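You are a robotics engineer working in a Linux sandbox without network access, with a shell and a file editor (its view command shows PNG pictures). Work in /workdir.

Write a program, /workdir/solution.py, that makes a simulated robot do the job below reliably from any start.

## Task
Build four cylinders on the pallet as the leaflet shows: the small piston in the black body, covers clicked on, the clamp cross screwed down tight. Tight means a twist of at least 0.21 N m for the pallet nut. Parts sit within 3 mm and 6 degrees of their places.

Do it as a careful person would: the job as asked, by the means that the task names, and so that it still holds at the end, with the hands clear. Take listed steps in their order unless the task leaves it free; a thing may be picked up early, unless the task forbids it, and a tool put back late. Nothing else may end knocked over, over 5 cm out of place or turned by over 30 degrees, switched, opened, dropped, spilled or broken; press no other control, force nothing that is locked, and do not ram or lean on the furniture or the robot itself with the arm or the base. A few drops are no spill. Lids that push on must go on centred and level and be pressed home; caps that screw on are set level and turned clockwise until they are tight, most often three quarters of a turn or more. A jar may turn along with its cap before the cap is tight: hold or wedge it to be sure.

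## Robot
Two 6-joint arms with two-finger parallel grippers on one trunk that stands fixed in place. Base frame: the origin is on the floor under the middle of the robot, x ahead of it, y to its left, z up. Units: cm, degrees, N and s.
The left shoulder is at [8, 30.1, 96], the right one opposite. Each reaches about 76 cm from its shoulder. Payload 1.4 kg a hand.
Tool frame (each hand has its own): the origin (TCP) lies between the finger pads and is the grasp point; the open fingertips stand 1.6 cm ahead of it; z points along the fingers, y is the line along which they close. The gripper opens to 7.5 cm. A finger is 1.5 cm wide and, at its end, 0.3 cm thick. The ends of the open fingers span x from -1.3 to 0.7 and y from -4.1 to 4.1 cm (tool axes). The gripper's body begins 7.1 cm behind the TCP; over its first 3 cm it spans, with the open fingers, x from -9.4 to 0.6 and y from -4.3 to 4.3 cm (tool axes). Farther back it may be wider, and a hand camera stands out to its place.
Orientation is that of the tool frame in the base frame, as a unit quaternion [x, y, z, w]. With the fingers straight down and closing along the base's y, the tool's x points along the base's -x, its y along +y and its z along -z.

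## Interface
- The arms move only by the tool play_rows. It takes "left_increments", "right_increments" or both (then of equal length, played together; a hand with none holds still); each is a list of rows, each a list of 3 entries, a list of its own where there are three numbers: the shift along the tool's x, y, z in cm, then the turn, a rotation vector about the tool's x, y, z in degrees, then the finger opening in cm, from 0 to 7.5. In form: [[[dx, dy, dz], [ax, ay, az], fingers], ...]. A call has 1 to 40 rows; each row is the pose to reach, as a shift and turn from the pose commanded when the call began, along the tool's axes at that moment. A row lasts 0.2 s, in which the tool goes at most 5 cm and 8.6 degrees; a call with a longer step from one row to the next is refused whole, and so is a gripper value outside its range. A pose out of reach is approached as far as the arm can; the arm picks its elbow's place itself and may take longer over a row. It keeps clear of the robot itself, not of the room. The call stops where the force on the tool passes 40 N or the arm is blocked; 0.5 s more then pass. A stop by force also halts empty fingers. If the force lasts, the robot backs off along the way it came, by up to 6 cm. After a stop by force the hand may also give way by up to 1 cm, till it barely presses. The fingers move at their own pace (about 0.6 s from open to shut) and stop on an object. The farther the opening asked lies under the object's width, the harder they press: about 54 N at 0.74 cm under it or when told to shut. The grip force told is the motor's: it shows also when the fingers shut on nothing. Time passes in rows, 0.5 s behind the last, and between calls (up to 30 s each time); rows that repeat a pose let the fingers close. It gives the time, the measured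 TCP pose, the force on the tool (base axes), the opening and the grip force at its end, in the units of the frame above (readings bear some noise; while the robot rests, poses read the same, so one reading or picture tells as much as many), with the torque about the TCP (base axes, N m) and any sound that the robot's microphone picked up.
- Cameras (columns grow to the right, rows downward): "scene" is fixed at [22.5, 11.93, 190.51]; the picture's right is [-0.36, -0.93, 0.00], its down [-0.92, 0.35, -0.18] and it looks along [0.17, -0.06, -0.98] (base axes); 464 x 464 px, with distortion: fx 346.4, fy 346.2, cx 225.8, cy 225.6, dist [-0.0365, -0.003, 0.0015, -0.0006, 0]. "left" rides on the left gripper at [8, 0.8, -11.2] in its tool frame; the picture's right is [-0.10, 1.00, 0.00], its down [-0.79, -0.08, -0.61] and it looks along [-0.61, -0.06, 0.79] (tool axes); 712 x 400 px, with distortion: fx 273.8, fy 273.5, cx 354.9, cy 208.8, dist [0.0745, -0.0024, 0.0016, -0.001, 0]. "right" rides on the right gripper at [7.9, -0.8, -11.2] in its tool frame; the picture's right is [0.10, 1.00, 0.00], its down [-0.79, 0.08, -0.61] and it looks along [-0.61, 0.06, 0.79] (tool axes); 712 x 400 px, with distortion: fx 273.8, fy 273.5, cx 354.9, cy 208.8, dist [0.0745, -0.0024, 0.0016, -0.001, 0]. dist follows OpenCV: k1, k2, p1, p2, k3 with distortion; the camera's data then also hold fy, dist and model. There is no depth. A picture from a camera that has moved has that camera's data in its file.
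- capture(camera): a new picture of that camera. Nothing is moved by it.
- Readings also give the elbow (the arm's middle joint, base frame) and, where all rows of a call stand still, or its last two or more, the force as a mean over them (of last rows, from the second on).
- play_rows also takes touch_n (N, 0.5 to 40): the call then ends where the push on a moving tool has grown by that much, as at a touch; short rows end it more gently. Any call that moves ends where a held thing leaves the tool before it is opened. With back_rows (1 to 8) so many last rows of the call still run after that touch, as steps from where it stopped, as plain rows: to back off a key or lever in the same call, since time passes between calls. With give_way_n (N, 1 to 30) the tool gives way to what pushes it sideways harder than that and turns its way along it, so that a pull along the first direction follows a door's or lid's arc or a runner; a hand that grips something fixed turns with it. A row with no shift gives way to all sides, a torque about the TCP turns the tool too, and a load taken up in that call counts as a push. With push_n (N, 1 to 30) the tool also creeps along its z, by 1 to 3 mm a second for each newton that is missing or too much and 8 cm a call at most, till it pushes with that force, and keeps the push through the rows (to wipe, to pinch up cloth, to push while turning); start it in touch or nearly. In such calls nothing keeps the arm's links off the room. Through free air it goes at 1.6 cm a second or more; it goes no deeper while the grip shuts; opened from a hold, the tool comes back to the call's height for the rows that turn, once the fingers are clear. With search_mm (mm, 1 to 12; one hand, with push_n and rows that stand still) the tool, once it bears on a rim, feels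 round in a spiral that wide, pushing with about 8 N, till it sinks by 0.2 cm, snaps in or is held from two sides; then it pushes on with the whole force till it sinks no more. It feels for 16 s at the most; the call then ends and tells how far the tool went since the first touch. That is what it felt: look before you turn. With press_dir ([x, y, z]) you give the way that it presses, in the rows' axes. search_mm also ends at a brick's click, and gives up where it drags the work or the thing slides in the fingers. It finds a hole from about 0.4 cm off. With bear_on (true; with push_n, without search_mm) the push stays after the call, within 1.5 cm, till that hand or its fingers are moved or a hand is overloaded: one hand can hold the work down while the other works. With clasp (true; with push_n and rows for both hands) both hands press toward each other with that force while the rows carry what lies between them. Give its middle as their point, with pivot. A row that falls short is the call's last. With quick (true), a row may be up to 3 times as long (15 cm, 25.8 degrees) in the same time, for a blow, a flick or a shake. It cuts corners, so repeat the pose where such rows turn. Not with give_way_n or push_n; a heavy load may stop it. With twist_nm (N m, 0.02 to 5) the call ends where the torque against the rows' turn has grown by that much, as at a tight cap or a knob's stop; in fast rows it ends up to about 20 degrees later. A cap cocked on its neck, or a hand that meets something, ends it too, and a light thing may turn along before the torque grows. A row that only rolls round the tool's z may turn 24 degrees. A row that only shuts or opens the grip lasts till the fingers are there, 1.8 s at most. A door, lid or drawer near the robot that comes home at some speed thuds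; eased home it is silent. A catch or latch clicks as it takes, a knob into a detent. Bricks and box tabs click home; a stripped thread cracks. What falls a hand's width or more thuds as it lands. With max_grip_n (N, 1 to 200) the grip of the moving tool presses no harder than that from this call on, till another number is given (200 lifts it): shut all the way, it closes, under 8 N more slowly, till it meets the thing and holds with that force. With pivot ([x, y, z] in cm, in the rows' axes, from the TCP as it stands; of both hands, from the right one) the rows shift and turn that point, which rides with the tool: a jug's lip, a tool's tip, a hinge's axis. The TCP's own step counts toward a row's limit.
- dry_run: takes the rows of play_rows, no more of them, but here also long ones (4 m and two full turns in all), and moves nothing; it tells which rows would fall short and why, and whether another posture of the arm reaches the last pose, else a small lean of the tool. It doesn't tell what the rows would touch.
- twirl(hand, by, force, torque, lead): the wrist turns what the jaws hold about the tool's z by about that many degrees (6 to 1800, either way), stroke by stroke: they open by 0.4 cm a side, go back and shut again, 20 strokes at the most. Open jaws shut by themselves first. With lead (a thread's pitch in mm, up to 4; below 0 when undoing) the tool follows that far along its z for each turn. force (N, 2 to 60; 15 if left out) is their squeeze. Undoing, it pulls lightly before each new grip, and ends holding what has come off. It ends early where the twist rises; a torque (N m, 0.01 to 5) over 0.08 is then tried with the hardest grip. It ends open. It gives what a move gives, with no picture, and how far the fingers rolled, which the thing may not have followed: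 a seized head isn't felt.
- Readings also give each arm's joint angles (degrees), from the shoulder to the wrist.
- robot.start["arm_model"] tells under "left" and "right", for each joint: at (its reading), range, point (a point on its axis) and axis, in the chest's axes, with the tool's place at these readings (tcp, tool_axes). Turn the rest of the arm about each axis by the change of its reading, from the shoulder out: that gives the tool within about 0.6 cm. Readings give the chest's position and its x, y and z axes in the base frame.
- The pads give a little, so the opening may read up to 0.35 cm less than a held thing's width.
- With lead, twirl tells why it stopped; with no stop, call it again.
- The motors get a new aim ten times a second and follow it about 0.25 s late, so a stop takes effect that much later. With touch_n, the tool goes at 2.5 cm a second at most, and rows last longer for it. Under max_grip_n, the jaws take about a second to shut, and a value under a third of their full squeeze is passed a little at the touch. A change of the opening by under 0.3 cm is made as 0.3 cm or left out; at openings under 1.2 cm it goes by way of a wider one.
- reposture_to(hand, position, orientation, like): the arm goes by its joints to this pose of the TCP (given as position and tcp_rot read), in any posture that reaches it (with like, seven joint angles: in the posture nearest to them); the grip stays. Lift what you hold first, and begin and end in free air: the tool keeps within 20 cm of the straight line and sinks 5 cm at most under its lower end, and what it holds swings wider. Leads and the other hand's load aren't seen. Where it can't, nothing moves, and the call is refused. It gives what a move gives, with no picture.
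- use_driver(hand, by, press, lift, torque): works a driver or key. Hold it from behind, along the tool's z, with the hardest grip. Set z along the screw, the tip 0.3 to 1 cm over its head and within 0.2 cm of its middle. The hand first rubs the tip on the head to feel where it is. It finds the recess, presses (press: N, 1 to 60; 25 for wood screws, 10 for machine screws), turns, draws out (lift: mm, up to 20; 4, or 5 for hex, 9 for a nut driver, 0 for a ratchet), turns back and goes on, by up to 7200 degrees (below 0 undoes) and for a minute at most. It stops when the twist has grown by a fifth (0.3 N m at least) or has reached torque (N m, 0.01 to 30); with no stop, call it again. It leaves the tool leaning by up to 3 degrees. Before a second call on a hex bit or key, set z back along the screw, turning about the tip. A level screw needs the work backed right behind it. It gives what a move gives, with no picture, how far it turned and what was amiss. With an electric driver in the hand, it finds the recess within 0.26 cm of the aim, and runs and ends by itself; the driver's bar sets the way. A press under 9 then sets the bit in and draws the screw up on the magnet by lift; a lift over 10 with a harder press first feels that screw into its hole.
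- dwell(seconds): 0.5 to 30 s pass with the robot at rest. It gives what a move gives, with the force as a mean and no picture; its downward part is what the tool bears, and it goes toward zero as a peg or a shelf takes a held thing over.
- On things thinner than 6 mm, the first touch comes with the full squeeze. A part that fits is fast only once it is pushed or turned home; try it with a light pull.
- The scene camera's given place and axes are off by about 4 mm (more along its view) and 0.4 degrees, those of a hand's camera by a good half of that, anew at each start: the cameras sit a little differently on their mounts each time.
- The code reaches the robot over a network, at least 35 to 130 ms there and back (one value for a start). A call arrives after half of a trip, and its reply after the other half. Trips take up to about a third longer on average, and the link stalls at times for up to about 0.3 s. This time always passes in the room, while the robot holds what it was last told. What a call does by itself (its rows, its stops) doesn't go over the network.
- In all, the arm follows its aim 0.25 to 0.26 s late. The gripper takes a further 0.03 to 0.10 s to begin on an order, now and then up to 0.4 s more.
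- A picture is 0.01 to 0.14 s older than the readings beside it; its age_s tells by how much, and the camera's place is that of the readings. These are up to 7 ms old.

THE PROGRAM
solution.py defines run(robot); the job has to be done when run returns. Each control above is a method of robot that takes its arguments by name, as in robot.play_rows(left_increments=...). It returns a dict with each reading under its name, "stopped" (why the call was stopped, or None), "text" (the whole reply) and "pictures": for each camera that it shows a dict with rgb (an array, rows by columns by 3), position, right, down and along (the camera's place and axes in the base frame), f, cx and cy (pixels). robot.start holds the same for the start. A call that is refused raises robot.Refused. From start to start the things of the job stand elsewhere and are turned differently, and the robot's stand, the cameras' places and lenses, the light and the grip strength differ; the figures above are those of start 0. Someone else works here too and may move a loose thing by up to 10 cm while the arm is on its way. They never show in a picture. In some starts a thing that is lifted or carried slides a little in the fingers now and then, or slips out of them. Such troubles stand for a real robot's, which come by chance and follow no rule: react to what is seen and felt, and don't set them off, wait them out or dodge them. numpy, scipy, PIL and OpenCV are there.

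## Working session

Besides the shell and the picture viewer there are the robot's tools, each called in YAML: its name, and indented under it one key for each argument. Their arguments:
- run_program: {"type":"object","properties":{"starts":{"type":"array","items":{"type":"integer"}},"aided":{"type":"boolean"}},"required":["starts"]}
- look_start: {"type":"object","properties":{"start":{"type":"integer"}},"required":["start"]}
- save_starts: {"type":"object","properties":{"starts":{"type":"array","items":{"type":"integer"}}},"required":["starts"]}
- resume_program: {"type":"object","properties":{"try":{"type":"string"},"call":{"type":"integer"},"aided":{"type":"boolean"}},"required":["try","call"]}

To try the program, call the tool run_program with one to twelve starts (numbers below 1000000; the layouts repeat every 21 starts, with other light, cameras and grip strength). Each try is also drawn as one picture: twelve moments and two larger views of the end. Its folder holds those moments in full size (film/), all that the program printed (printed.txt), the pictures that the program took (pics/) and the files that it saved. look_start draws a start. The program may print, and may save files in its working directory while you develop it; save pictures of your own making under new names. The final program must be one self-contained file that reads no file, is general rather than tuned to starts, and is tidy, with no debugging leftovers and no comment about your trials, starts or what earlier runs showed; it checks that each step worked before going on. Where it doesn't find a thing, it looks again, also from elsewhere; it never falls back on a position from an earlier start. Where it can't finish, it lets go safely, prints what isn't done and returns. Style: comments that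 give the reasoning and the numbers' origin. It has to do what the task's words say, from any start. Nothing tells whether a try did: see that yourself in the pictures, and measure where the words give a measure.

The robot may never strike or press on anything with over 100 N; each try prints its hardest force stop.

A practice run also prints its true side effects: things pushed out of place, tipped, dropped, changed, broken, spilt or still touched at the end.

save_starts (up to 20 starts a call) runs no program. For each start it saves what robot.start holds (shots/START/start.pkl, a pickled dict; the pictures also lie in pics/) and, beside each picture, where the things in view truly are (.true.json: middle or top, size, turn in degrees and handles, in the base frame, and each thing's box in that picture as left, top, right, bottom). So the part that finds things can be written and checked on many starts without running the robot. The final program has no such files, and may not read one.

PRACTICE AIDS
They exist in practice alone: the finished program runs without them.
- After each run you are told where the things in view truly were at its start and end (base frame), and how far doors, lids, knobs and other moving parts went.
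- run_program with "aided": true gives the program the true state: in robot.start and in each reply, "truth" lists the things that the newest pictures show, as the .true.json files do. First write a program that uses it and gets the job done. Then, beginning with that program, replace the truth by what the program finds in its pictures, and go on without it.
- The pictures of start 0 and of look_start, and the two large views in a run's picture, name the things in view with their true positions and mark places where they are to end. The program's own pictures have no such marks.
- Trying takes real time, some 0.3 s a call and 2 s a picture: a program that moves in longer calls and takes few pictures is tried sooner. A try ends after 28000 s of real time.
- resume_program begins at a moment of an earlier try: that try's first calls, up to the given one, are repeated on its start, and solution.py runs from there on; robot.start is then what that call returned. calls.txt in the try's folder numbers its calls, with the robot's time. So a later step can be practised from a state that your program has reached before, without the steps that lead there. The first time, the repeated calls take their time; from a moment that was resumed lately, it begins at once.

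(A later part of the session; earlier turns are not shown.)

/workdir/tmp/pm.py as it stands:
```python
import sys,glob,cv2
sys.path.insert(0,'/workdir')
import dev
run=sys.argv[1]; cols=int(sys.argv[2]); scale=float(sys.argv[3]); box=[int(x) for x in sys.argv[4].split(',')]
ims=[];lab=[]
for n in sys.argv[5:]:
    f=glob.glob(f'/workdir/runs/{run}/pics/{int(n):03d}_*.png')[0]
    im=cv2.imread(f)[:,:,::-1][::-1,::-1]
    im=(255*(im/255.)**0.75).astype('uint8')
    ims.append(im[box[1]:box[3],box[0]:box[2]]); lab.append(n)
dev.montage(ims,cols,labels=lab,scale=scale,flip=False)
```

```bash
cd /workdir; cat tmp/key.sh tmp/lg.sh; ls runs/029_start2101; cat dev_tail.py | head -120
```

```text
#!/bin/bash
# key.sh RUN from to pattern
awk -v a=$2 -v b=$3 '{n=substr($1,2)+0} n>=a && n<=b' /workdir/runs/$1/log.txt | grep -E "${4:-HOP|TROUBLE|FAILURE|RECOVER|PRESS|wiggle|down to|taken|stands|DROP|pressed|STROKE|strokes|NOT SEEN|hangs}" | sed -E 's/ +/ /g; s/\[ /[/g; s/ \]/]/g; s/([^0-9])0\.([0-9])/\1.\2/g; s/9999+[0-9]//; s/0000+[0-9]//' | cut -c1-${5:-110}
#!/bin/bash
awk -v a=$2 -v b=$3 '{n=substr($1,2)+0} n>=a && n<=b' /workdir/runs/$1/log.txt | sed -E 's/ +/ /g; s/\[ /[/g; s/ \]/]/g; s/([^0-9])0\.([0-9])/\1.\2/g' | cut -c1-${4:-150}
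calls.txt
film
film.png
log.txt
look
pics
printed.txt
rec.pkl
solution.py
state


# ================================================================ development harness (not part of the final program)
import pickle as _pickle, time as _time, traceback as _tb, os as _os, sys as _sys
np.set_printoptions(suppress=True, linewidth=200, precision=2)
cv2.setNumThreads(1)
class _Rec:
    def __init__(s, robot):
        s.r, s.start, s.Refused, s.n, s.t = robot, robot.start, robot.Refused, 0, 0.0
        s.f = open('rec.pkl', 'wb'); s.put('start', {}, robot.start)
    def put(s, name, kw, rep):
        out = dict(rep)
        out['pictures'] = {c: {**p, 'rgb': cv2.imencode('.png', p['rgb'], [cv2.IMWRITE_PNG_COMPRESSION, 1])[1]} for c, p in rep.get('pictures', {}).items()}
        _pickle.dump((name, kw, out), s.f); s.f.flush()
    def __getattr__(s, name):
        def call(**kw):
            s.n += 1
            try: rep = getattr(s.r, name)(**kw)
            except s.Refused as e:
                s.put(name, kw, {'refused': str(e)}); raise
            s.t = rep.get('t', s.t); s.put(name, kw, rep); return rep
        return call
_R = [None]; _LOG = [None]
def note(*a):
    print('[%d %.0f]' % (_R[0].n, _R[0].t), *a, file=_LOG[0] or _sys.stdout, flush=True)
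_play = Arm.play
def _p(self, readings, opening=None, **o):
    try: r = _play(self, readings, opening, **o); return r
    finally:
        extra = [l for l in self.text.split('\n') if not l.startswith(('left_', 'right_', 't:', 'chest', 'left joints', 'right joints'))]
        note('   ', self.name[0], len(readings), 'rows', (self.tool()[:3, 3]), 'lag', (self.aim - self.reading)[:3, 3], 'F', self.force, 'T', self.torque, 'w', self.width, o or '', extra or '')
Arm.play = _p
_learn = World.learn
def _l(self, view, scatter=None):
    before = view.camera() @ inv(view.eye.mount); _learn(self, view, scatter); after = view.camera() @ inv(view.eye.mount)
    note('    look', 'shift', (after - before)[:3, 3], turn_of(after @ inv(before)), ' '.join('%s%s:%.2f/%d' % ('*' if t is view.eye.load else '', t.kind.name.replace(' ', '')[:6], view.shares[t], view.counts[t]) for t in view.shares if t and view.counts[t] >= 3))
    im = (255 * (view.picture.raw / 255.) ** 0.75).astype(np.uint8)
    im = cv2.resize(im, None, fx=2, fy=2, interpolation=cv2.INTER_CUBIC)
    for f in (getattr(view, 'fit', None), getattr(view, 'load_fit', None)):
      if f is not None and f.edges is not None:
        e = f.edges; st = np.array(f.poses)[e.owner]; X = np.einsum('kij,kj->ki', st[:, :3, :3], e.own) + st[:, :3, 3]
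        for uv, ok in zip(view.picture.project(X), f.found):
            cv2.circle(im, tuple(np.rint(((uv + 0.5) * 2 - 0.5) * 8).astype(int).tolist()), 6, (0, 255, 0) if ok else (255, 0, 255), -1, cv2.LINE_AA, 3)
    _os.makedirs('look', exist_ok=True); cv2.imwrite('look/%04d.jpg' % _R[0].n, im[::-1, ::-1, ::-1], [cv2.IMWRITE_JPEG_QUALITY, 85])
World.learn = _l
_KN = {k.name: k for k in KINDS}
def _dump(job):
    w = job.world
    _os.makedirs('state', exist_ok=True)
    _pickle.dump(dict(things=[{**vars(t), 'kind': t.kind.name} for t in w.things], doubt=w.doubt, bare=w.bare, safe=w.safe, parked=[a in job.parked for a in job.arms],
        arms=[dict(aim=a.aim, opening=a.opening, mount=a.eye.mount, given=a.eye.given_mount, gain=a.eye.gain, values=a.errors.values, posture=a.errors.posture) for a in job.arms]),
        open('state/%d.pkl' % _R[0].n, 'wb'))
def _restore(robot, path):
    S = _pickle.load(open(path, 'rb')); start = robot.start
    robot.start = {**robot.dwell(seconds=0.5), 'pictures': {c: robot.capture(camera=c)['pictures'][c] for c in ('left', 'right')}}
    job = Job(robot); w = job.world; w.doubt, w.bare = S['doubt'], S['bare']
    for d in S['things']:
        t = Thing(_KN[d['kind']], d['at'], d['slot']); vars(t).update({**d, 'kind': t.kind}); w.things.append(t)
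    w.mark_safe(); w.safe = S.get('safe', w.safe)
    for a, d, p in zip(job.arms, S['arms'], S['parked']):
        a.aim, a.opening, a.eye.mount, a.eye.given_mount, a.eye.gain, a.errors.values, a.errors.posture = [d[k] for k in 'aim opening mount given gain values posture'.split()]
        a.eye.opening = a.width
        if p: job.parked.add(a)
    return job
_bring = Job.bring
def _b(self, seat):
    for t in self.world.all_of(seat.kind):
        if t.placed and norm((t.at - seat.at(0))[:2, 3]) < 1.5 and getattr(self, 'resumed', 0): seat.thing = t; return
    self.resumed = 0; _dump(self); return _bring(self, seat)
Job.bring = _b
def _finish(job):
    try: job.build(); print('done')
    except Trouble as t: print('not done', t); note('TROUBLE', t)
    job.retire()
if 'RESUME' in globals():
    def run(robot):
        job = _restore(robot, RESUME); job.resumed = 1
        job.survey = lambda: None
        if 'after' in globals(): after(job)
        else: _finish(job)
_run = run
def run(robot):
    _R[0] = robot if getattr(type(robot), 'replay', 0) is True else _Rec(robot)
    _LOG[0] = open('log.txt', 'w'); t0 = _time.time()
    try: _run(_R[0])
    except Exception: note(_tb.format_exc()); print("\n".join(l[:150] for l in _tb.format_exc().split("\n") if "^^" not in l)[-500:])
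    print('real %.0f cpu %.0f' % (_time.time() - t0, _time.process_time()))
```

```bash
cd /workdir; tmp/key.sh 029_start2101 0 9999 'STANCE|stands .*piston|NOT SEEN|counts|FAIL' ; echo; grep -h -e STANCE -e "NOT SEEN" runs/02[3-9]*/log.txt | cut -c1-100 | head -40; echo; tmp/key.sh 029_start2104 0 140 'HOP|counts|looked for' 200
```

```text
[43 32] counts []
[267 285] stands large piston [.04 .09 -.06] lean .4
[294 308] stands small piston [.04 .04 -.01] lean .1
[317 335] stands large piston [.07 .04 -.02] lean .0
[344 364] stands large piston [.05 -.01 .01] lean .3

[273 308] NOT SEEN large piston
[593 743] NOT SEEN large piston
[272 305] NOT SEEN small piston
[299 354] NOT SEEN small piston
[14 311] STANCE 0.8152173913043478 92.0 14.779508080471285
[17 314] STANCE 0.5124087591240876 137.0 27.667217582643556
[321 341] STANCE 0.6559546313799622 105.8 6.216681125322747
[321 325] STANCE 0.5595238095238095 117.6 1.425128184708439
[297 294] STANCE 0.7800687285223366 58.2 2.707458721558258

[40 34] looked for ['base plate'] new [('base plate', array([56.22, 11.23]))]
[40 34] looked for all new [('clamp cross', array([61.52, -6.65])), ('cover', array([44.88, 1.32])), ('large piston', array([71.62, -18.85])), ('large piston', array([34.11, -8.43])), ('large piston',
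[40 34] looked for all new [('cover', array([34.42, -21.18]))]
[40 34] looked for all new [('pallet', array([59.96, 35.05])), ('cover', array([41.01, 16.69])), ('cover', array([35.58, 35.99])), ('silver body', array([46.11, 36.35])), ('spring', array([36.8 , 23.7
[40 34] looked for all new [('red body', array([50.1 , 51.71])), ('red body', array([61.37, 53.68])), ('black body', array([39.25, 44.88]))]
[40 34] looked for all new []
[40 34] looked for all new []
[40 34] looked for all new []
[40 34] looked for all new []
[40 34] looked for all new [('nut', array([43.37, -30.57])), ('spring', array([54.53, -29.17]))]
[40 34] looked for all new []
[40 34] looked for all new []
[40 34] looked for all new []
[40 34] counts []
[40 34] HOP pallet [59.96 34.98] left cost 7.5 tilt 25 yaw 45 Grip lean 0 to 0 [59. 37. 74.] False
[65 66] HOP pallet [58.93 37.02] left cost .8 tilt 25 yaw 50 Grip lean 0 to 0 [56.32 12.2 75.] True
[94 94] HOP red body [50.2 51.68] left cost 2.0 tilt 20 yaw 25 Grip lean 0 to 0 [59.77 15.59 75.8] True
[135 145] HOP black body [39.35 44.9] left cost 2.8 tilt 25 yaw 25 Grip lean 0 to 0 [59.78 8.86 75.8] True
```

```bash
cd /workdir; cat src/s75_plan.py src/s65_room.py
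```

```text
# ---------------------------------------------------------------- planning the grips
# Straight down, the arms reach only 49 cm, so most grips are tilted.  A part stays upright only if it is put down
# with the tilt that it was taken with.  Where no tilt suits both ends, it is put down in between and taken anew.

TILTS = np.r_[np.arange(0.0, 50, 5), np.arange(50, 69, 2)]
YAWS = np.arange(-180.0, 180, 5)
GRIP_AXES = np.array([[orient(yaw, tilt) for yaw in YAWS] for tilt in TILTS])
# To stand a fallen part up, the fingers may point back as well; beyond 50 degrees the gripper's body meets the bench.
SWINGS = np.arange(-50.0, 66, 5)
SWING_AXES = np.array([[orient(yaw, tilt) for yaw in YAWS] for tilt in SWINGS])
# One more putting down and taking up costs as much as a grip with no room to spare.
HOP_COST = 6.0
# How much wider than a part the fingers stand when they come down on it, let it go, and swing back round the nut.
TAKE_GAP, LEAVE_GAP, SWING_GAP = 1.8, 1.0, 2.2
# A part comes to rest this far over its seat before it is lined up.
HOVER = 1.9


def tip_pose(place, axes, over=FINGER_CORNER):
    """The tool's poses, for the given axes, that have the lowest finger corner as high as place and a point over it."""
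    out = np.zeros(axes.shape[:-2] + (4, 4))
    out[..., :3, :3], out[..., 3, 3] = axes, 1
    out[..., :2, 3] = place[:2] - (axes @ over)[..., :2]
    out[..., 2, 3] = place[2] - (axes @ FINGER_CORNER)[..., 2]
    return out


class Grip:
    """How a part lies between the fingers.  What is too far away for a firm grip is pinched at a steeper tilt, as much
    higher up as the camera needs to clear the bench.  The straight arm (51.5 cm) may then fall short by what the
    fingertips still catch, and by the 0.4 cm to which its reach is known.
    Friction lets it come no nearer its aim than 0.25 cm."""

    def __init__(self, kind, far=False):
        self.height, self.point = kind.finger_heights[0], PAD + UP * 0.35 * far
        self.lift = (kind.finger_heights[1] - self.height) * far
        self.opening = kind.width + TAKE_GAP
        self.stretch, self.slack = (52.45 + 0.15 * kind.width, 0.25) if far else (50.7, 0.1)

    def pose(self, at, axes):
        """The tool's poses that hold a part at this pose; the axes are those for a part that stands upright."""
        poses = tip_pose(UP * self.height, axes, self.point)
        poses[..., 2, 3] += np.clip(HOUSING_ROOM + 0.02 - poses[..., 2, :] @ np.r_[HOUSING[0], 1], 0, self.lift)
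        return pose(at[:3, 3], leaning(at)) @ poses


class Pinch:
    """A grip from above on a round part that lies anyhow.  The fingertips go no more than depth under its axis."""

    def __init__(self, kind, gap, depth, lower):
        self.kind, self.opening, self.depth, self.slack = kind, kind.width + gap, depth, 0.1
        self.height = min(np.mean(kind.finger_heights) - 0.35, 3.0) - lower
        self.waist = UP * (self.height + 0.7)

    @staticmethod
    def over(place, floor, axes):
        """The tool's poses that have the pads' middle at the place, or as near to it as the floor allows."""
        out = tip_pose(place, axes, PAD)
        tips = np.minimum(axes @ FINGER_CORNER, axes @ FAR_CORNER)[..., 2]
        out[..., 2, 3] = np.maximum(place[2] - (axes @ PAD)[..., 2], floor + 0.15 - tips)
        return out

    def pose(self, at, axes):
        """The same for a part at this pose, with the axes turned so that the fingers close square to it."""
        y = unit(axes[..., 1] - (axes[..., 1] @ at[:3, 2])[..., None] * at[:3, 2])
        x = unit(np.cross(y, axes[..., 2]))
        place = carry(at, self.waist)
        floor = max(self.kind.lowest(at), TABLE_Z, place[2] - self.depth - 0.15)
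        return self.over(place, floor, np.stack([x, y, np.cross(x, y)], -1))


class Hop:
    """One carrying of a part: the arm, its grip, the tool's axes at the start, and the part's pose at the end."""

    def __init__(self, cost, thing, arm, grip, axes, goal, last):
        self.cost, self.thing, self.arm, self.grip = cost, thing, arm, grip
        self.axes, self.goal, self.last = axes, goal, last


def cheapest(hops):
    return min((hop for hop in hops if hop and np.isfinite(hop.cost)), key=lambda hop: hop.cost, default=None)


def pose_costs(arm, poses, room, opening, rise, askew=0.0, stretch_liked=48.0, stretch_most=50.7):
    """What the poses for all tilts and yaws cost at one place, from which the hand also has to rise; infinite where
    they can't be taken.  The yaw liked best is askew from the arm's own bearing."""
    stretch, spare = arm.strain(poses)
    above = arm.strain(poses + pose(UP * rise) - np.eye(4))[0]
    can = (stretch < stretch_most) & (above < stretch_most + 0.5) & (spare > 4)
    gap = np.zeros(can.shape)
    gap[can] = room.clearance(poses[can], hand_points(opening))
    out = poses[0, :, :3, 3].mean(0) - root_of(arm.side)
    off = wrap(YAWS - np.degrees(np.arctan2(out[1], out[0])) - askew)
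    tilt = np.degrees(np.arctan2(-poses[..., 2, 0], -poses[..., 2, 2]))
    cost = (((tilt - 22) / 25) ** 2 + (off / 70) ** 2 + (np.maximum(stretch - stretch_liked, 0) / 2) ** 2
            + (np.maximum(1.5 - gap, 0) / 0.5) ** 2 + (np.maximum(14 - spare, 0) / 10) ** 2)
    return np.where(can & (gap > 0.3), cost, np.inf)


def join(take, leave):
    """For each turn of the part (in steps of YAWS from 0): the best pair of grips' cost, tilt and first yaw."""
    count = len(YAWS)
    later = (np.arange(count)[:, None] + np.arange(count)) % count
    both = (take[:, None, :] + leave[:, later]).transpose(1, 0, 2).reshape(count, -1)
    return both.min(1), *np.unravel_index(both.argmin(1), take.shape)


def free_turns(kind, needed):
    """For each turn as in join: nothing where it is the needed one, and else an infinite cost."""
    if not kind.period:
        return np.zeros(len(YAWS))
    return np.where(abs(wrap(YAWS + 180 - needed, kind.period)) <= 2.5, 0, np.inf)


class Planner:
    def __init__(self, world, arms):
        self.world, self.arms = world, arms

    def room(self, without=(), axis=None):
        """The room between the standing things.  What stands on the given axis belongs between the fingers."""
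        columns = np.concatenate([columns_of(t) for t in self.world.standing() if t not in without])
        return Room(columns if axis is None else columns[norm(columns[:, :2] - axis[:2], axis=1) > 0.4])

    def room_round(self, thing, without=()):
        """The room for the hand that takes the thing."""
        own = columns_of(thing)
        own = own[np.resize(norm(thing.kind.columns[:, :2], axis=1) > 0.4, len(own))]
        others = [columns_of(t) for t in self.world.standing() if t is not thing and t not in without]
        return Room(np.concatenate([own] + others))

    def final_room(self):
        """The room beside the finished work."""
        base = self.world.all_of(BASE)[0]
        stacks = carry(base.at, [(x, y, 6.8) for (x, y), _ in NESTS])
        pallet = Thing(PALLET, moved(base.at, UP * BASE_TOP), None)
        return Room(np.r_[columns_of(base), columns_of(pallet), np.c_[stacks, [2.0] * 4]])

    def costs(self, kind, at, room, gap=TAKE_GAP, rise=4.5, askew=0, far=False):
        """For each arm, what its grips on a part at this pose cost."""
        grip = Grip(kind, far)
        poses = grip.pose(at, GRIP_AXES)
        return {arm: pose_costs(arm, poses, room, kind.width + gap, rise, askew, stretch_most=grip.stretch)
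                for arm in self.arms}

    def least_cost(self, kind, at, room, far=False):
        return min(costs.min() for costs in self.costs(kind, at, room, far=far).values())

    def spots(self, thing, room, liked, apart=5.0, count=6):
        """A few free places on the bench near the liked one, each with the cost of the turns (as in join): infinite
        where the thing doesn't fit."""
        world, kind = self.world, thing.kind
        # What the thing covers now is bench too.
        covered = [norm(world.cells - c[:2], axis=-1) < c[3] + 2.0 for c in columns_of(thing)]
        bare = cv2.morphologyEx((world.bare | np.any(covered, 0)).astype(np.uint8), cv2.MORPH_CLOSE, np.ones((3, 3)))
        inside = cv2.distanceTransform(np.pad(bare, 1), cv2.DIST_L2, 5)[1:-1, 1:-1]
        places = world.cells[world.safe & (inside > (6.5 if kind is PALLET else kind.radius + 1.5))]
        points = load_points(kind, np.eye(4)) * [1, 1, 0, 0] + [0, 0, 0.05, 0]
        yaws = yaw_of(thing.at) + YAWS + 180 if kind.period else np.zeros(1)
        places = places[np.argsort(norm(places - liked, axis=1))]
        found = []
        while len(places) and len(found) < count:
            poses = np.array([upright(*places[0], TABLE_Z, yaw) for yaw in yaws])
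            cells = np.rint(np.array([carry(at, points[:, :3])[:, :2] for at in poses]) - world.cells[0, 0]).astype(int)
            cells = cells.clip(0, np.array(bare.shape) - 1)
            fits = room.clearance(poses, points) > (1.0 if kind.period else 2.2)
            fits &= bare[cells[..., 0], cells[..., 1]].all(1)
            if fits.any():
                found.append((pose(poses[0, :3, 3]), np.where(np.broadcast_to(fits, YAWS.shape), 0, np.inf)))
            places = places[norm(places - places[0], axis=1) > (apart if fits.any() else 1.5)]
        return found

    def hop(self, thing, takes, leaves, rest, goal, last=False, far=False):
        """The cheapest hop to the goal's place, where rest is the cost from each turn on."""
        hops, grip = [], Grip(thing.kind, far)
        for arm in self.arms:
            cost, tilt, yaw = join(takes[arm], leaves[arm])
            k = (cost + rest).argmin()
            end = upright(*goal[:3, 3], yaw_of(leaning(thing.at).T @ thing.at[:3, :3]) + YAWS[k] + 180)
            hops.append(Hop((cost + rest)[k], thing, arm, grip, GRIP_AXES[tilt[k], yaw[k]], end, last))
        return cheapest(hops)

    def plan(self, thing, goal, rise, relay, askew):
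        """The first hop of the cheapest way to bring the thing to its goal pose, or None."""
        kind, count = thing.kind, len(YAWS)
        right_turn = free_turns(kind, yaw_of(goal) - yaw_of(thing.at))
        takes = self.costs(kind, thing.at, self.room_round(thing), askew=askew)
        leaves = self.costs(kind, goal, self.room([thing], goal[:3, 3]), LEAVE_GAP, rise, askew)
        hops = [self.hop(thing, takes, leaves, right_turn, goal, True)]
        if relay and not (hops[0] and hops[0].cost < HOP_COST + 2):
            room = self.room([thing])
            # The nearer the middle between the arms, the more grips there are; the pallet mostly needs room to turn.
            spots = self.spots(thing, room, [44.0, 30.0] if kind is PALLET else [38.0, np.clip(thing.at[1, 3], -8, 8)])
            grips = [self.costs(kind, at, room, askew=askew) for at, _ in spots]
            later = (np.arange(count)[:, None] + np.arange(count)) % count

            def onward(a, b, rest):
                """The cost from each turn at a, by one more hop to b, where rest is the cost from each turn on."""
                return HOP_COST + (np.min([join(a[arm], b[arm])[0] for arm in self.arms], 0) + rest[later]).min(1)

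            rests = [fits + onward(a, leaves, right_turn) for a, (_, fits) in zip(grips, spots)]
            for _ in range(2 if kind.period else 1):
                rests = [fits + np.min([rest] + [onward(a, b, r) for b, r in zip(grips, rests)], 0)
                         for a, (_, fits), rest in zip(grips, spots, rests)]
            hops += [self.hop(thing, takes, grip, rest, at) for (at, _), grip, rest in zip(spots, grips, rests)]
        return cheapest(hops)

    def straighten(self, thing, goal):
        """The hop that sets a leaning part upright where it is, without turning it, or None."""
        leaves = self.costs(thing.kind, goal, self.room([thing], goal[:3, 3]), LEAVE_GAP)
        takes = self.costs(thing.kind, thing.at, self.room_round(thing))
        return self.hop(thing, takes, leaves, np.where(YAWS == -180, 0, np.inf), goal, True)

    def aside(self, thing, keep_off=None):
        """A hop, by whatever grip, to a place on the bench from which the thing can be taken at any time, or None.
        With keep_off, that place is out of the way of a hand that takes this other thing."""
        kind, here, room, final = thing.kind, self.room_round(thing), self.room([thing]), self.final_room()
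        root = min((root_of(arm.side)[:2] for arm in self.arms), key=lambda root: norm(thing.at[:2, 3] - root))
        out = thing.at[:2, 3] - root
        spots = [(at, fits + self.least_cost(kind, at, final))
                 for at, fits in self.spots(thing, room, root + unit(out) * min(norm(out), 54), 4.0, 16)
                 if norm((at - thing.at)[:2, 3]) > 3 and (not keep_off or norm((at - keep_off.at)[:2, 3]) > 20)]
        for far in (False, True):
            takes = self.costs(kind, thing.at, here, far=far)
            if any(np.isfinite(costs).any() for costs in takes.values()):
                hop = cheapest(self.hop(thing, takes, self.costs(kind, at, room, far=far), rest, at, far=far)
                               for at, rest in spots)
                if hop:
                    return hop
        return None

    def make_way(self, thing):
        """A hop that brings the thing nearer, or else one that takes a loose part out of the way to it."""
        hop = self.aside(thing)
        near = sorted((t for t in self.world.standing() if not t.placed and 0 < norm((t.at - thing.at)[:2, 3]) < 20),
                      key=lambda t: -norm((t.at - thing.at)[:2, 3]))
        for far in () if hop else (False, True):
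            def reached(without):
                return np.isfinite(self.least_cost(thing.kind, thing.at, self.room_round(thing, without), far))

            if reached(near):
                for other in list(near):
                    near = near if not reached(set(near) - {other}) else [t for t in near if t is not other]
                return cheapest(self.aside(other, thing) for other in near)
        return hop

    def stand_up(self, thing):
        """A hop toward standing a fallen round part up.  Where it lies close by something, the fingers open less, go
        less deep, or take a piston's rod nearer the head."""
        lowers = (0, 1.0, 1.8) if thing.kind in PISTONS else (0,)
        hops = (cheapest(self.turn_over(thing, Pinch(thing.kind, gap, depth, lower)) for lower in lowers)
                for gap, depth in ((TAKE_GAP, 2.0), (TAKE_GAP / 3, 2.0), (TAKE_GAP / 3, 0.3)))
        return next(filter(None, hops), None)

    def turn_over(self, thing, grip):
        """The hop that swings the hand about the line on which its fingers close, till the part stands.  Where no swing
        is long enough, the part is laid on its side nearer the robot, for the next one."""
        kind, axis = thing.kind, thing.at[:3, 2]
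        here, room, opening = self.room_round(thing), self.room([thing]), grip.opening
        poses = grip.pose(thing.at, SWING_AXES)
        # The fingers have to close across the part's axis, and not on a wider piece of it.
        shut = hand_points(kind.width + 0.3) * [1, 1, 1, 0] + [0, 0, 0, 1]
        x, y, z, _ = np.einsum("tyij,pj->ityp", inv(thing.at) @ poses, shut)
        met = np.any([(np.hypot(x, y) < r + 0.1) & (-0.2 < z) & (z < top + 0.2) for _, _, r, top in kind.columns],
                     (0, -1))
        square = (abs(SWING_AXES[..., 1] @ axis) < 0.045) & ~met
        # The lean that is left, for each first tilt, first yaw and last tilt.
        ahead = np.degrees(np.arctan2(np.c_[np.cos(np.radians(YAWS)), np.sin(np.radians(YAWS))] @ axis[:2], axis[2]))
        left = abs(wrap(ahead[:, None] + SWINGS[:, None, None] - SWINGS))
        on_side = pose(axes=turn([0, 95, 0]))
        endings = ((grip.waist[2], np.where(left <= kind.rights, 8 * (left / kind.rights) ** 2, np.inf)),
                   (-kind.lowest(on_side @ pose(-grip.waist)), np.where(abs(left - 95) <= 8, 5 * HOP_COST, np.inf)))
        hops = []
        for arm in self.arms:
            takes = np.where(square, pose_costs(arm, poses, here, opening, 4.5), np.inf)
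            for spot, _ in self.spots(thing, room, [37.0, 22.0 * arm.side], 7.0, 4) if np.isfinite(takes).any() else ():
                for height, rest in endings:
                    ends = Pinch.over(spot[:3, 3] + UP * height, TABLE_Z, SWING_AXES)
                    leaves = pose_costs(arm, ends, room, opening, 4.5)
                    cost = takes[..., None] + leaves.min(1) + rest
                    tilt, yaw, last = np.unravel_index(cost.argmin(), cost.shape)
                    end = ends[last, leaves[last].argmin()]
                    goal = end @ inv(poses[tilt, yaw]) @ thing.at
                    low = min(kind.lowest(goal), carry(end, [FINGER_CORNER, FAR_CORNER])[:, 2].min() - 0.1)
                    goal = moved(goal, UP * (TABLE_Z - low))
                    hops.append(Hop(cost.min(), thing, arm, grip, SWING_AXES[tilt, yaw], goal, False))
        return cheapest(hops)

    def press_posture(self, place, opening, liked):
        """The arm and the tool's axes for pressing down at a place, or None.  The soft wrist gives way least where it
        stands over the fingertips, as it does at a tilt of 12 degrees."""
        poses, room = tip_pose(place, GRIP_AXES), self.room(axis=place)
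        costs = np.array([pose_costs(arm, poses, room, opening, HOVER) + (arm is not liked) for arm in self.arms])
        costs += ((TILTS[:, None] - 12) / 8) ** 2
        which, tilt, yaw = np.unravel_index(costs.argmin(), costs.shape)
        return (self.arms[which], GRIP_AXES[tilt, yaw]) if np.isfinite(costs.min()) else None

    def view_posture(self, place, askew, liked):
        """The arm and the tool's pose that have a place 7 cm ahead of the open fingertips, or None."""
        poses, room = tip_pose(place + UP * 6.5, GRIP_AXES, UP * 8.5), self.room()
        costs = np.array([pose_costs(arm, poses, room, 7.5, 0, askew) + 2 * (arm is not liked) for arm in self.arms])
        which, tilt, yaw = np.unravel_index(costs.argmin(), costs.shape)
        return (self.arms[which], poses[tilt, yaw]) if np.isfinite(costs.min()) else None

    def strokes(self, place):
        """The arm, the tilt and the last and first yaw of the strokes that turn the nut: up to 120 degrees long, and
        well short of the arm's full stretch, where a small turn of the hand makes the elbow swing."""
        poses, room, options = Grip(NUT).pose(pose(place), GRIP_AXES), self.room(axis=place), []
        for arm in self.arms:
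            costs = pose_costs(arm, poses, room, NUT.width + SWING_GAP, 3.0, 0, 46.5)
            for count in (25, 21, 17, 13, 9, 5):
                worst = np.lib.stride_tricks.sliding_window_view(costs, count, axis=1).max(-1)
                row, column = np.unravel_index(worst.argmin(), worst.shape)
                options.append((worst.min() + 50 / count, arm, TILTS[row], YAWS[column], YAWS[column + count - 1]))
        cost, *best = min(options, key=lambda option: option[0])
        if not np.isfinite(cost):
            raise Hopeless("there is no room to turn the nut")
        return best


# ---------------------------------------------------------------- room for the hand

# The robot's beam, on which both arms stand: its front face and its top, with the room that dry_run asks for.
BEAM_X, BEAM_TOP = 17.4, 86.0
# The point of the pads that a part's axis runs through; for any tilt that axis leaves the pads by their lowest corner.
PAD = np.array([0.1, 0.0, 0.7])
FINGER_CORNER, FAR_CORNER = np.array([FINGER_NEAR, 0.0, 1.4]), np.array([FINGER_LEVELS[0][1], 0.0, 1.4])
# The camera's lens is at x = 8 and z = -11.2.  Behind it lies its housing, of which these are the measured corners.
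HOUSING = np.array([(x, y, z) for x, z in ((10.1, -12.6), (9.4, -11.6), (8.6, -10.6), (7.1, -11.8))
                    for y in (-2.2, -0.7, 0.7, 2.2)])
HOUSING_ROOM = 0.35


def hand_points(opening):
    """Points on the hand's skin (tool frame), each with the room that it needs under it."""
    points = []
    levels = np.array(FINGER_LEVELS)[::-1]
    for z in np.r_[np.arange(1.4, -2, -0.6), np.arange(-2.6, -7.3, -0.9)]:
        far, inner, outer = [np.interp(z, levels[:, 0], levels[:, k]) for k in (1, 2, 3)]
        for x in np.linspace(FINGER_NEAR, far, int((FINGER_NEAR - far) / 1.1) + 2):
            points += [(x, side * (opening / 2 + y), z, 0.02 + 0.1 * (1.4 - z))
                       for side in (1, -1) for y in (inner, outer + 0.1)]
    points += [(x, y, -6.2, 0.8) for x in (0.8, -3, -6, -9.4) for y in np.linspace(-4.4, 4.4, 9)]
    points += [(x - 4.4, y, z, 1.0) for z in (-10, -14, -18) for x, y, _ in ring(5.0, 0, 10)]
    points += [(x, y, -11.1, 1.5) for x in np.linspace(0.8, 7.2, 6) for y in (-0.5, 0.5)]
    points += [(*spot, HOUSING_ROOM) for spot in HOUSING]
    return np.array(points)


def load_points(kind, hold):
    """The same for a part in the fingers.  It may hang askew by 4 degrees."""
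    columns = kind.columns[::1 + len(kind.columns) // 40]
    points = np.concatenate([ring(r, z, 8) + [x, y, 0] for x, y, r, top in columns for z in (0, top)])
    if kind is PALLET:
        points = np.r_[points[::7], frame_points(7.9, 6.2, 0)]
    return np.c_[carry(hold, points), 0.07 * norm(points[:, :2], axis=1)]


def columns_of(thing):
    """Upright cylinders (x, y, top, radius) that contain the thing.  A leaning column takes several."""
    x, y, radius, top = thing.kind.columns.T
    slant = np.sin(np.radians(lean_of(thing.at)))
    return np.concatenate([np.c_[carry(thing.at, np.c_[x, y, share * top]) + np.outer(radius * slant, UP), radius]
                           for share in ((1,) if lean_of(thing.at) < 3 else (1, 0.67, 0.33, 0))])


class Room:
    """For each height, the level distance from every place to the nearest thing that rises above it."""

    CELL, CORNER, SIZE = 0.2, np.array([0.0, -75.0]), (480, 780)

    def __init__(self, columns):
        columns = np.array(columns)
        tops = np.ceil(columns[:, 2] * 5 - 0.3) / 5
        self.tops = np.r_[np.unique(tops), BEAM_TOP]
        free = np.ones(self.SIZE, np.uint8)
        free[:int(BEAM_X / self.CELL)] = 0
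        self.distance = np.full((len(self.tops) + 1,) + self.SIZE, 30.0, np.float32)
        for k, top in list(enumerate(self.tops))[::-1]:
            for x, y, _, r in columns[tops == top]:
                middle = np.rint(([x, y] - self.CORNER) / self.CELL * 16).astype(int)[::-1]
                cv2.circle(free, tuple(middle.tolist()), int((r / self.CELL - 0.3) * 16), 0, -1, shift=4)
            self.distance[k] = cv2.distanceTransform(free, cv2.DIST_L2, 5) * self.CELL

    def clearance(self, poses, points, extra=0.0):
        """For each pose, the least level distance of the points to things that come within their room plus extra."""
        spots = np.einsum("...ij,pj->...pi", poses[..., :3, :3], points[:, :3]) + poses[..., None, :3, 3]
        height = spots[..., 2] - points[:, 3] - extra
        cells = np.rint((spots[..., :2] - self.CORNER) / self.CELL).astype(int)
        i, j = np.moveaxis(cells.clip(0, np.array(self.SIZE) - 1), -1, 0)
        return (self.distance[np.searchsorted(self.tops, height), i, j] * (height > TABLE_Z)).min(-1)
```

```bash
cd /workdir; ls runs/028_start2104/pics | grep png | awk -F_ '$1>=38 && $1<=200' | tr '\n' ' '; awk 'NR>=40 && NR<=80' runs/028_start2104/calls.txt | awk '{printf "%s | ", $0} NR%5==0{print ""}'; tmp/lg.sh 029_start2104 41 70 170 | grep -v hold
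```

```text
039_right.png 040_right.png 043_right.png 044_right.png 048_left.png 049_left.png 053_left.png 054_left.png 058_left.png 059_left.png 062_left.png 063_left.png 070_left.png 071_left.png 074_left.png 075_left.png 078_left.png 079_left.png 084_left.png 085_left.png 088_left.png 091_left.png 103_left.png 106_left.png 110_left.png 114_left.png 116_left.png 120_left.png 124_left.png 128_left.png 138_left.png 141_left.png 147_left.png 155_left.png 158_left.png 161_left.png 169_left.png 171_left.png 174_left.png 176_left.png 178_left.png 181_left.png 183_left.png 185_left.png 188_left.png 190_left.png 192_left.png 195_left.png 197_left.png 199_left.png 40 32.7 s play_rows | 41 45.3 s play_rows | 42 45.5 s capture | 43 45.6 s capture | 44 47.6 s play_rows | 
45 48.7 s play_rows | 46 49.5 s play_rows | 47 49.7 s capture | 48 49.9 s capture | 49 51.1 s play_rows | 
50 52.4 s play_rows | 51 52.6 s capture | 52 52.7 s capture | 53 57.0 s play_rows | 54 57.1 s capture | 
55 57.3 s capture | 56 59.4 s play_rows | 57 60.4 s play_rows | 58 61.3 s play_rows | 59 62.3 s play_rows | 
60 64.0 s play_rows | 61 64.1 s capture | 62 64.4 s capture | 63 69.2 s play_rows | 64 69.3 s capture | 
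65 69.4 s capture | 66 71.7 s play_rows | 67 72.6 s play_rows | 68 72.7 s capture | 69 72.9 s capture | 
70 74.0 s play_rows | 71 75.1 s play_rows | 72 76.3 s play_rows | 73 76.5 s capture | 74 76.6 s capture | 
75 82.4 s play_rows | 76 82.5 s capture | 77 84.2 s play_rows | 78 85.0 s play_rows | 79 85.2 s capture | 
80 86.7 s play_rows | [41 45] l 11 rows [59.9 34.78 85.33] lag [-.09 .05 -.16] F [-5.3 .2 -1.4] T [-.04 -.04 -.04] w 3.46 
[43 45] drift .14131741225719452
[43 45] look shift [.08 -.14 .05] [-.28 -.21 .02] pallet:.90/478 redbod:1.00/63 redbod:.99/55
[43 45] gap 10.0 miss [.19 -.2 7.61]
[44 47] l 6 rows [59.72 34.8 78.41] lag [-.02 .09 -.3] F [.8 -.6 -.9] T [-.01 .02 -.06] w 3.46 
[45 48] l 2 rows [59.75 34.86 77.69] lag [.03 .07 -.22] F [-.3 .8 .8] T [-.02 .03 .02] w 3.46 
[47 48] drift .4021678864955902
[47 48] look shift [-.05 -.12 .03] [-.15 -.01 -.04] pallet:.91/765 redbod:.99/47 redbod:.90/41
[47 48] gap 10.0 miss [-.1 -.11 -.05]
[48 49] l 1 rows [59.86 34.84 77.6] lag [-.03 .08 -.05] F [-2.3 0. .6] T [0. -.03 0.] w 3.46 
[49 50] l 1 rows [59.81 34.84 77.64] lag [-.05 .09 .08] F [-.3 .7 -.4] T [-.01 0. -.01] w 3.46 
[50 51] l 1 rows [59.56 34.88 77.48] lag [.2 .05 .37] F [2. .1 -.7] T [.03 -.02 0.] w 3.46 
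[51 52] l 1 rows [59.93 34.88 78.06] lag [.07 .02 .09] F [-1.6 -.5 .1] T [-.01 -.04 0.] w 3.46 
[52 53] l 1 rows [59.9 34.89 78.08] lag [.1 .01 .07] F [-.2 -.2 -.4] T [.07 .09 .01] w 1.51 
[52 53] taken pallet width 1.51 off [.41 .04 1.11]
[53 54] l 3 rows [59.6 34.91 78.27] lag [.38 0. 1.1] F [1.6 .1 -2.3] T [.01 -.1 .01] w 1.51 
[55 54] drift .6005191206932068
[55 54] look shift [-.03 -.04 -.05] [-.08 .04 .02] *pallet:.93/770 redbod:.99/54 redbod:.93/61
[56 59] l 19 rows [58.58 36.93 79.82] lag [.93 .19 1.08] F [-.5 -.1 -2.2] T [-.02 .03 -.01] w 1.51 
[58 59] drift .2921065092086792
[58 59] look shift [-.05 -.21 -.05] [-.01 .15 .05] *pallet:.94/769 basepl:.92/218 clampc:.92/79
[59 61] l 2 rows [58.95 37.12 79.04] lag [.86 .16 1.09] F [-.1 1.4 -2.] T [-.04 .03 .02] w 1.51 
[60 62] l 2 rows [58.94 37.18 78.77] lag [.79 .07 .77] F [.5 -.2 -3.] T [-.02 .02 0.] w 1.51 
[61 63] l 2 rows [58.81 37.15 78.07] lag [.88 .04 .79] F [0. .2 -.9] T [.06 .21 .03] w 1.51 
[61 63] down to 0 [-.07 .06 .02]
[62 64] l 1 rows [59.09 37.19 78.24] lag [.6 0. .62] F [-1.2 .1 -.8] T [0. .02 -.01] w 2.63 
[63 66] l 5 rows [59.83 37.24 82.28] lag [.06 .04 .31] F [2.6 .2 -.7] T [.01 -.07 .01] w 2.63 
[65 66] drift .6748148798942566
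[65 66] look shift [.01 0. 0.] [.01 -.03 .01] basepl:.95/190 clampc:.95/82 pallet:.94/589
[65 66] HOP pallet [58.93 37.02] left cost .8 tilt 25 yaw 50 Grip lean 0 to 0 [56.32 12.2 75.] True
[66 71] l 17 rows [58.86 36.85 85.34] lag [-.06 .02 -.17] F [-2. .1 -.2] T [-.01 0. -.03] w 3.42 
[68 71] drift .17305774986743927
[68 71] look shift [-0. 0. .06] [.02 -.02 -.01] pallet:.96/499 redbod:1.00/67 redbod:.99/57
[68 71] gap 9.157519 miss [.02 -.01 7.62]
[69 73] l 6 rows [58.76 37.04 78.34] lag [.02 -.16 -.24] F [4.5 .1 -.7] T [0. 0. .03] w 3.42 
[70 74] l 2 rows [58.84 36.81 77.82] lag [.02 -.11 -.29] F [-5.6 -1. 1.2] T [-.02 0. -.01] w 3.42 
```

```bash
cd /workdir; cat src/s70_arm.py
```

```text
# ---------------------------------------------------------------- moving an arm


class Trouble(Exception):
    """A step didn't work out; the text says how."""


class Dropped(Trouble):
    """The part has left the fingers."""


class Hopeless(Trouble):
    """Trying again wouldn't help."""


OUT_OF_REACH = "out of reach"
# The joints' stiffness (N m per radian): the torque that they read over the angle by which they lag.
STIFFNESS = np.array([80.0, 80.0, 80.0, 10.0, 10.0, 10.0])
# So many pictures in a row have to be steady before a single one is trusted.
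STEADY_PICTURES = 14


def between(a, b, share):
    return pose(a[:3, 3] + share * (b - a)[:3, 3], a[:3, :3] @ turn(share * turn_of(inv(a) @ b)))


def rows_needed(a, b, length, angle=8.2):
    return int(max(1, np.ceil(norm((b - a)[:3, 3]) / length), np.ceil(norm(turn_of(inv(a) @ b)) / angle)))


def line(a, b, length, angle=8.2):
    count = rows_needed(a, b, length, angle)
    return [between(a, b, (k + 1) / count) for k in range(count)]


class Arm:
    """One arm.  Poses are true ones unless they are called readings; the aim is the reading last commanded."""

    def __init__(self, robot, world, name):
        self.robot, self.world, self.name, self.side = robot, world, name, 1 if name == "left" else -1
        self.take(robot.start)
        self.aim, self.opening, self.trim, self.halted = self.reading, 7.5, np.zeros(6), False
        self.snaps, self.checks = 0, STEADY_PICTURES
        self.eye = world.add_eye(self.side, inv(self.reading) @ Picture(robot.start["pictures"][name]).read)
        self.errors = self.eye.errors

    def take(self, reply):
        def read(what):
            return np.array(reply[f"{self.name}_{what}"], float)

        self.reading = pose(read("position"), Rotation.from_quat(read("tcp_rot")).as_matrix())
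        self.force, self.torque, self.width = read("contact_force"), read("wrist_torque"), float(read("gripper_width"))
        self.text = reply["text"]

    def tool(self):
        return self.errors.true(self.reading)

    def strain(self, poses):
        """For tool poses: the wrist's distance from the shoulder, and how far the joints are from their stops."""
        offsets, front, back = self.errors.parts(joints_for(self.side, self.reading)[0], self.errors.values)
        q, stretch = joints_for(self.side, inv(front) @ poses @ inv(back))
        q = q - offsets
        return stretch, np.minimum(q - JOINT_LOW, JOINT_HIGH - q).min(-1)

    def play(self, readings, opening=None, **options):
        """Commands one reading per row.  Returns why the arm stopped early, or None."""
        self.opening = self.opening if opening is None else float(np.clip(opening, 0, 7.5))
        readings = [within_ranges(self.side, at) for at in readings]
        # A row may be 5 cm and 8.6 degrees long.
        readings = [at for a, b in zip([self.aim] + readings[:-1], readings) for at in line(a, b, 4.9, 8.5)]
        for first in range(0, len(readings), 40):
            steps = [step_of(inv(self.aim) @ at) for at in readings[first:first + 40]]
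            rows = [[step[:3].tolist(), step[3:].tolist(), self.opening] for step in steps]
            try:
                reply = self.robot.play_rows(**{self.name + "_increments": rows}, **options)
            except self.robot.Refused as refusal:
                raise Trouble(f"a move was refused: {refusal}")
            self.take(reply)
            self.aim, self.eye.opening = readings[first + len(rows) - 1], self.width
            self.snaps += bool(re.search("heard.*(snap|click)", self.text))
            # A row that falls short ends the call too.
            stopped = reply["stopped"] or (OUT_OF_REACH if OUT_OF_REACH in self.text else None)
            if stopped:
                self.aim, self.trim, self.halted = self.reading, np.zeros(6), True
            if self.eye.load and self.opening == 0 and self.width < self.eye.girth - 0.6:
                raise Dropped(f"the {self.eye.load.kind.name} left the fingers")
            if stopped:
                return stopped
        return None

    def grip(self, opening, **options):
        self.play([self.aim], opening, **options)

    def trimmed(self, reading):
        """The command for a reading.  A nearly straight arm keeps its stretch, since the least change swings the elbow,
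        and friction then throws the hand up or down."""
        at = pose(reading[:3, 3] + self.trim[:3], turn(self.trim[3:]) @ reading[:3, :3])
        wanted, stretch = joints_for(self.side, np.array([reading, at]))[1]
        return moved(at, (wanted - stretch) * (wanted > 51.3) * self.outward(at))

    def outward(self, at):
        return unit((at[:3, 3] - root_of(self.side)) * [1, 1, 0])

    def go(self, at, length=1.0, learn=1.0, opening=None, **options):
        """A straight, short move.  Friction holds each joint some 0.3 degrees off its command; what that leaves over
        (or the share of it in learn) is added to the next commands."""
        reading = self.errors.read(at)
        stopped = self.play(line(self.aim, self.trimmed(reading), length, 6.0), opening, **options)
        if not stopped:
            self.learn(reading, learn)
        return stopped

    def learn(self, reading, share):
        left_over = turn_of(reading @ inv(self.reading))
        self.trim[:3] = np.clip(self.trim[:3] + share * (reading - self.reading)[:3, 3], -1.6, 1.6)
        self.trim[3:] = np.clip(self.trim[3:] + 0.7 * share * left_over * (abs(left_over) > 0.3), -2.5, 2.5)

    def settle(self, at, level, height, tries=4, length=0.6):
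        """Goes there, and again till the tool is within level of the place and within height of its height."""
        for _ in range(tries):
            miss = (self.tool() - at)[:3, 3]
            if norm(miss[:2]) < level and abs(miss[2]) < height and norm(turn_of(inv(at) @ self.tool())) < 0.8:
                break
            if self.go(at, length):
                raise Trouble(f"the {self.name} hand met something")

    def straining(self, reading, force):
        """The command that makes the soft joints push with this force (N, base axes) while held at a reading."""
        q = joints_for(self.side, reading)[0]
        slopes = [(tool_for(self.side, q + 0.1 * e) - tool_for(self.side, q))[:3, 3] / 100 / np.radians(0.1)
                  for e in np.eye(6)]
        return tool_for(self.side, q + np.degrees(np.array(slopes) @ force / STIFFNESS))

    def pushing(self, at, force):
        return self.trimmed(self.straining(self.errors.read(at), force))

    def pressing(self, at, force):
        """The command for a firm push downward.  The robot stops where its soft wrist is bent by 9 degrees, which takes
        1.6 N m.  So the push leans till its line passes within 5 cm of the wrist."""
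        reach = (at - joint_frames(self.side, joints_for(self.side, at)[0])[3])[:3, 3]
        lever = reach * [1, 1, 0]
        return self.pushing(at, force * (unit(lever) * max(0, norm(lever) - 5) / -reach[2] - UP))

    def wiggle(self, at):
        """Presses down with 3 N and circles twice with up to 0.8 N, which frees the joints from their friction and lets
        a part find its chamfer.  A command that merely lies lower would push outward nearly as hard as down."""
        sizes = np.r_[np.linspace(0.2, 0.8, 6), [0.8] * 8, 0.5, 0.2]
        forces = [turn(UP * 360 / 7 * k)[:, 0] * size - UP * min(3, 1 + k) for k, size in enumerate(sizes)]
        return self.play([self.pushing(at, force) for force in forces])

    def rise(self, by):
        """Straight up.
        A stop leaves the robot's own command known to a centimetre only; in free air the tool shows it."""
        self.go(self.within_reach(moved(self.tool(), UP * by)), 0.9, learn=0)
        if self.halted:
            self.aim, self.halted = self.reading, False

    def within_reach(self, at, stretch=51.1):
        """The pose, drawn toward the shoulder if need be."""
        for _ in range(4):
            at = moved(at, min(0, stretch - self.strain(at)[0]) * self.outward(at))
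        return at

    def travel(self, goal, room, opening=None):
        """A long move through free air.  Where a row falls short, the rest of the way is planned anew."""
        heavy = bool(self.eye.load) and self.eye.load.kind is PALLET
        for _ in range(3):
            rows = self.route(goal, room, opening)
            stopped = self.play([self.straining(at, UP * PALLET_WEIGHT) for at in rows] if heavy else rows, opening)
            if stopped != OUT_OF_REACH:
                break
        if stopped:
            raise Trouble(f"the {self.name} hand was stopped on its way: {stopped}")
        if self.halted:
            self.aim, self.halted = self.reading, False
        self.trim = np.r_[(self.aim - self.reading)[:3, 3], turn_of(self.aim @ inv(self.reading)) * heavy]

    def route(self, goal, room, opening):
        """Straight up, across by the joints as low as the things allow, and straight down to the goal."""
        start = self.tool()
        points = hand_points(max(self.width, opening or 0))
        if self.eye.load:
            points = np.r_[points, load_points(self.eye.load.kind, self.eye.hold)]
        # A part may have been moved unseen, so nothing passes lower than the tallest of them (4.6 cm) and 1 cm more.
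        lowest = max(max(min(at[2, 3], 88.0), at[2, 3] + TABLE_Z + 5.6 - carry(at, points[:, :3])[:, 2].min())
                     for at in (start, goal))
        for height in np.arange(lowest, 104, 1.0):
            ends = [self.within_reach(moved(at, UP * max(0, height - at[2, 3]))) for at in (start, goal)]
            q0, q1 = [joints_for(self.side, self.errors.read(at))[0] for at in ends]
            across = np.array([tool_for(self.side, q0 + share * (q1 - q0)) for share in np.linspace(0, 1, 31)])
            true = [self.errors.true(at) @ inv(at) for at in (across[0], across[-1])]
            path = [between(*true, share) @ at for share, at in zip(np.linspace(0, 1, 31), across)]
            # On the move the tool strays from its command by up to a centimetre.
            if room.clearance(np.array(path), points, 1.2).min() > 1.5:
                break
        else:
            raise Trouble("there is no free way for the hand")
        # The first and the last row are short, to start and end gently.
        length = 3.6 if self.eye.load else 4.5
        pace = np.cumsum([0] + [max(norm((b - a)[:3, 3]) / length, norm(turn_of(inv(a) @ b)) / 7.8)
                                for a, b in zip(across[:-1], across[1:])])
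        total = pace[-1]
        marks = np.r_[0.4, np.linspace(0.4, total - 0.4, int(total + 0.2) + 1)[1:], total] if total > 1 else [total]
        last = self.errors.read(goal)
        up = line(self.aim, across[0], 2.0) if ends[0][2, 3] > start[2, 3] + 0.3 else []
        over = [tool_for(self.side, q0 + share * (q1 - q0)) for share in np.interp(marks, pace, np.linspace(0, 1, 31))]
        down = line(across[-1], last, 1.6) if ends[1][2, 3] > goal[2, 3] + 0.05 else []
        rows = up + over + down
        return rows + rows[-1:]

    def capture(self):
        return self.robot.capture(camera=self.name)["pictures"][self.name]

    def picture(self):
        """A picture and its reading.  After a move the wrist may tremble for a second, which throws a picture off by
        degrees though the readings hardly show it.
        So each is checked against a second one, till enough in a row have been steady."""
        data = self.capture()
        for _ in range(5 if self.checks > 0 else 0):
            before, data = data, self.capture()
            note("    drift", drift(before, data))
            if drift(before, data) < 1.0:
                break
            self.checks = STEADY_PICTURES
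            self.play([self.aim] * 2)
            data = self.capture()
        self.checks -= 1
        return data, self.reading

    def look(self, scatter=None):
        """A picture, taken into what is known.  One that doesn't fit is taken again; if the fixed things still don't
        show where they should, the arm's errors are greater than was thought."""
        for attempt in range(3):
            view = self.world.open_view(self.eye, *self.picture())
            self.world.learn(view, scatter)
            if not view.astray(fixed=attempt > 0) or attempt == 2:
                return view
            self.checks = max(self.checks, 2)
            self.play([self.aim] * 2)
            if attempt:
                self.world.unsettle(self.eye)
```

```bash
cd /workdir; python tmp/pm.py 028_start2104 2 0.9 0,0,712,400 044 049 054 059 063 071 075 079
```

```text
(no output)
```

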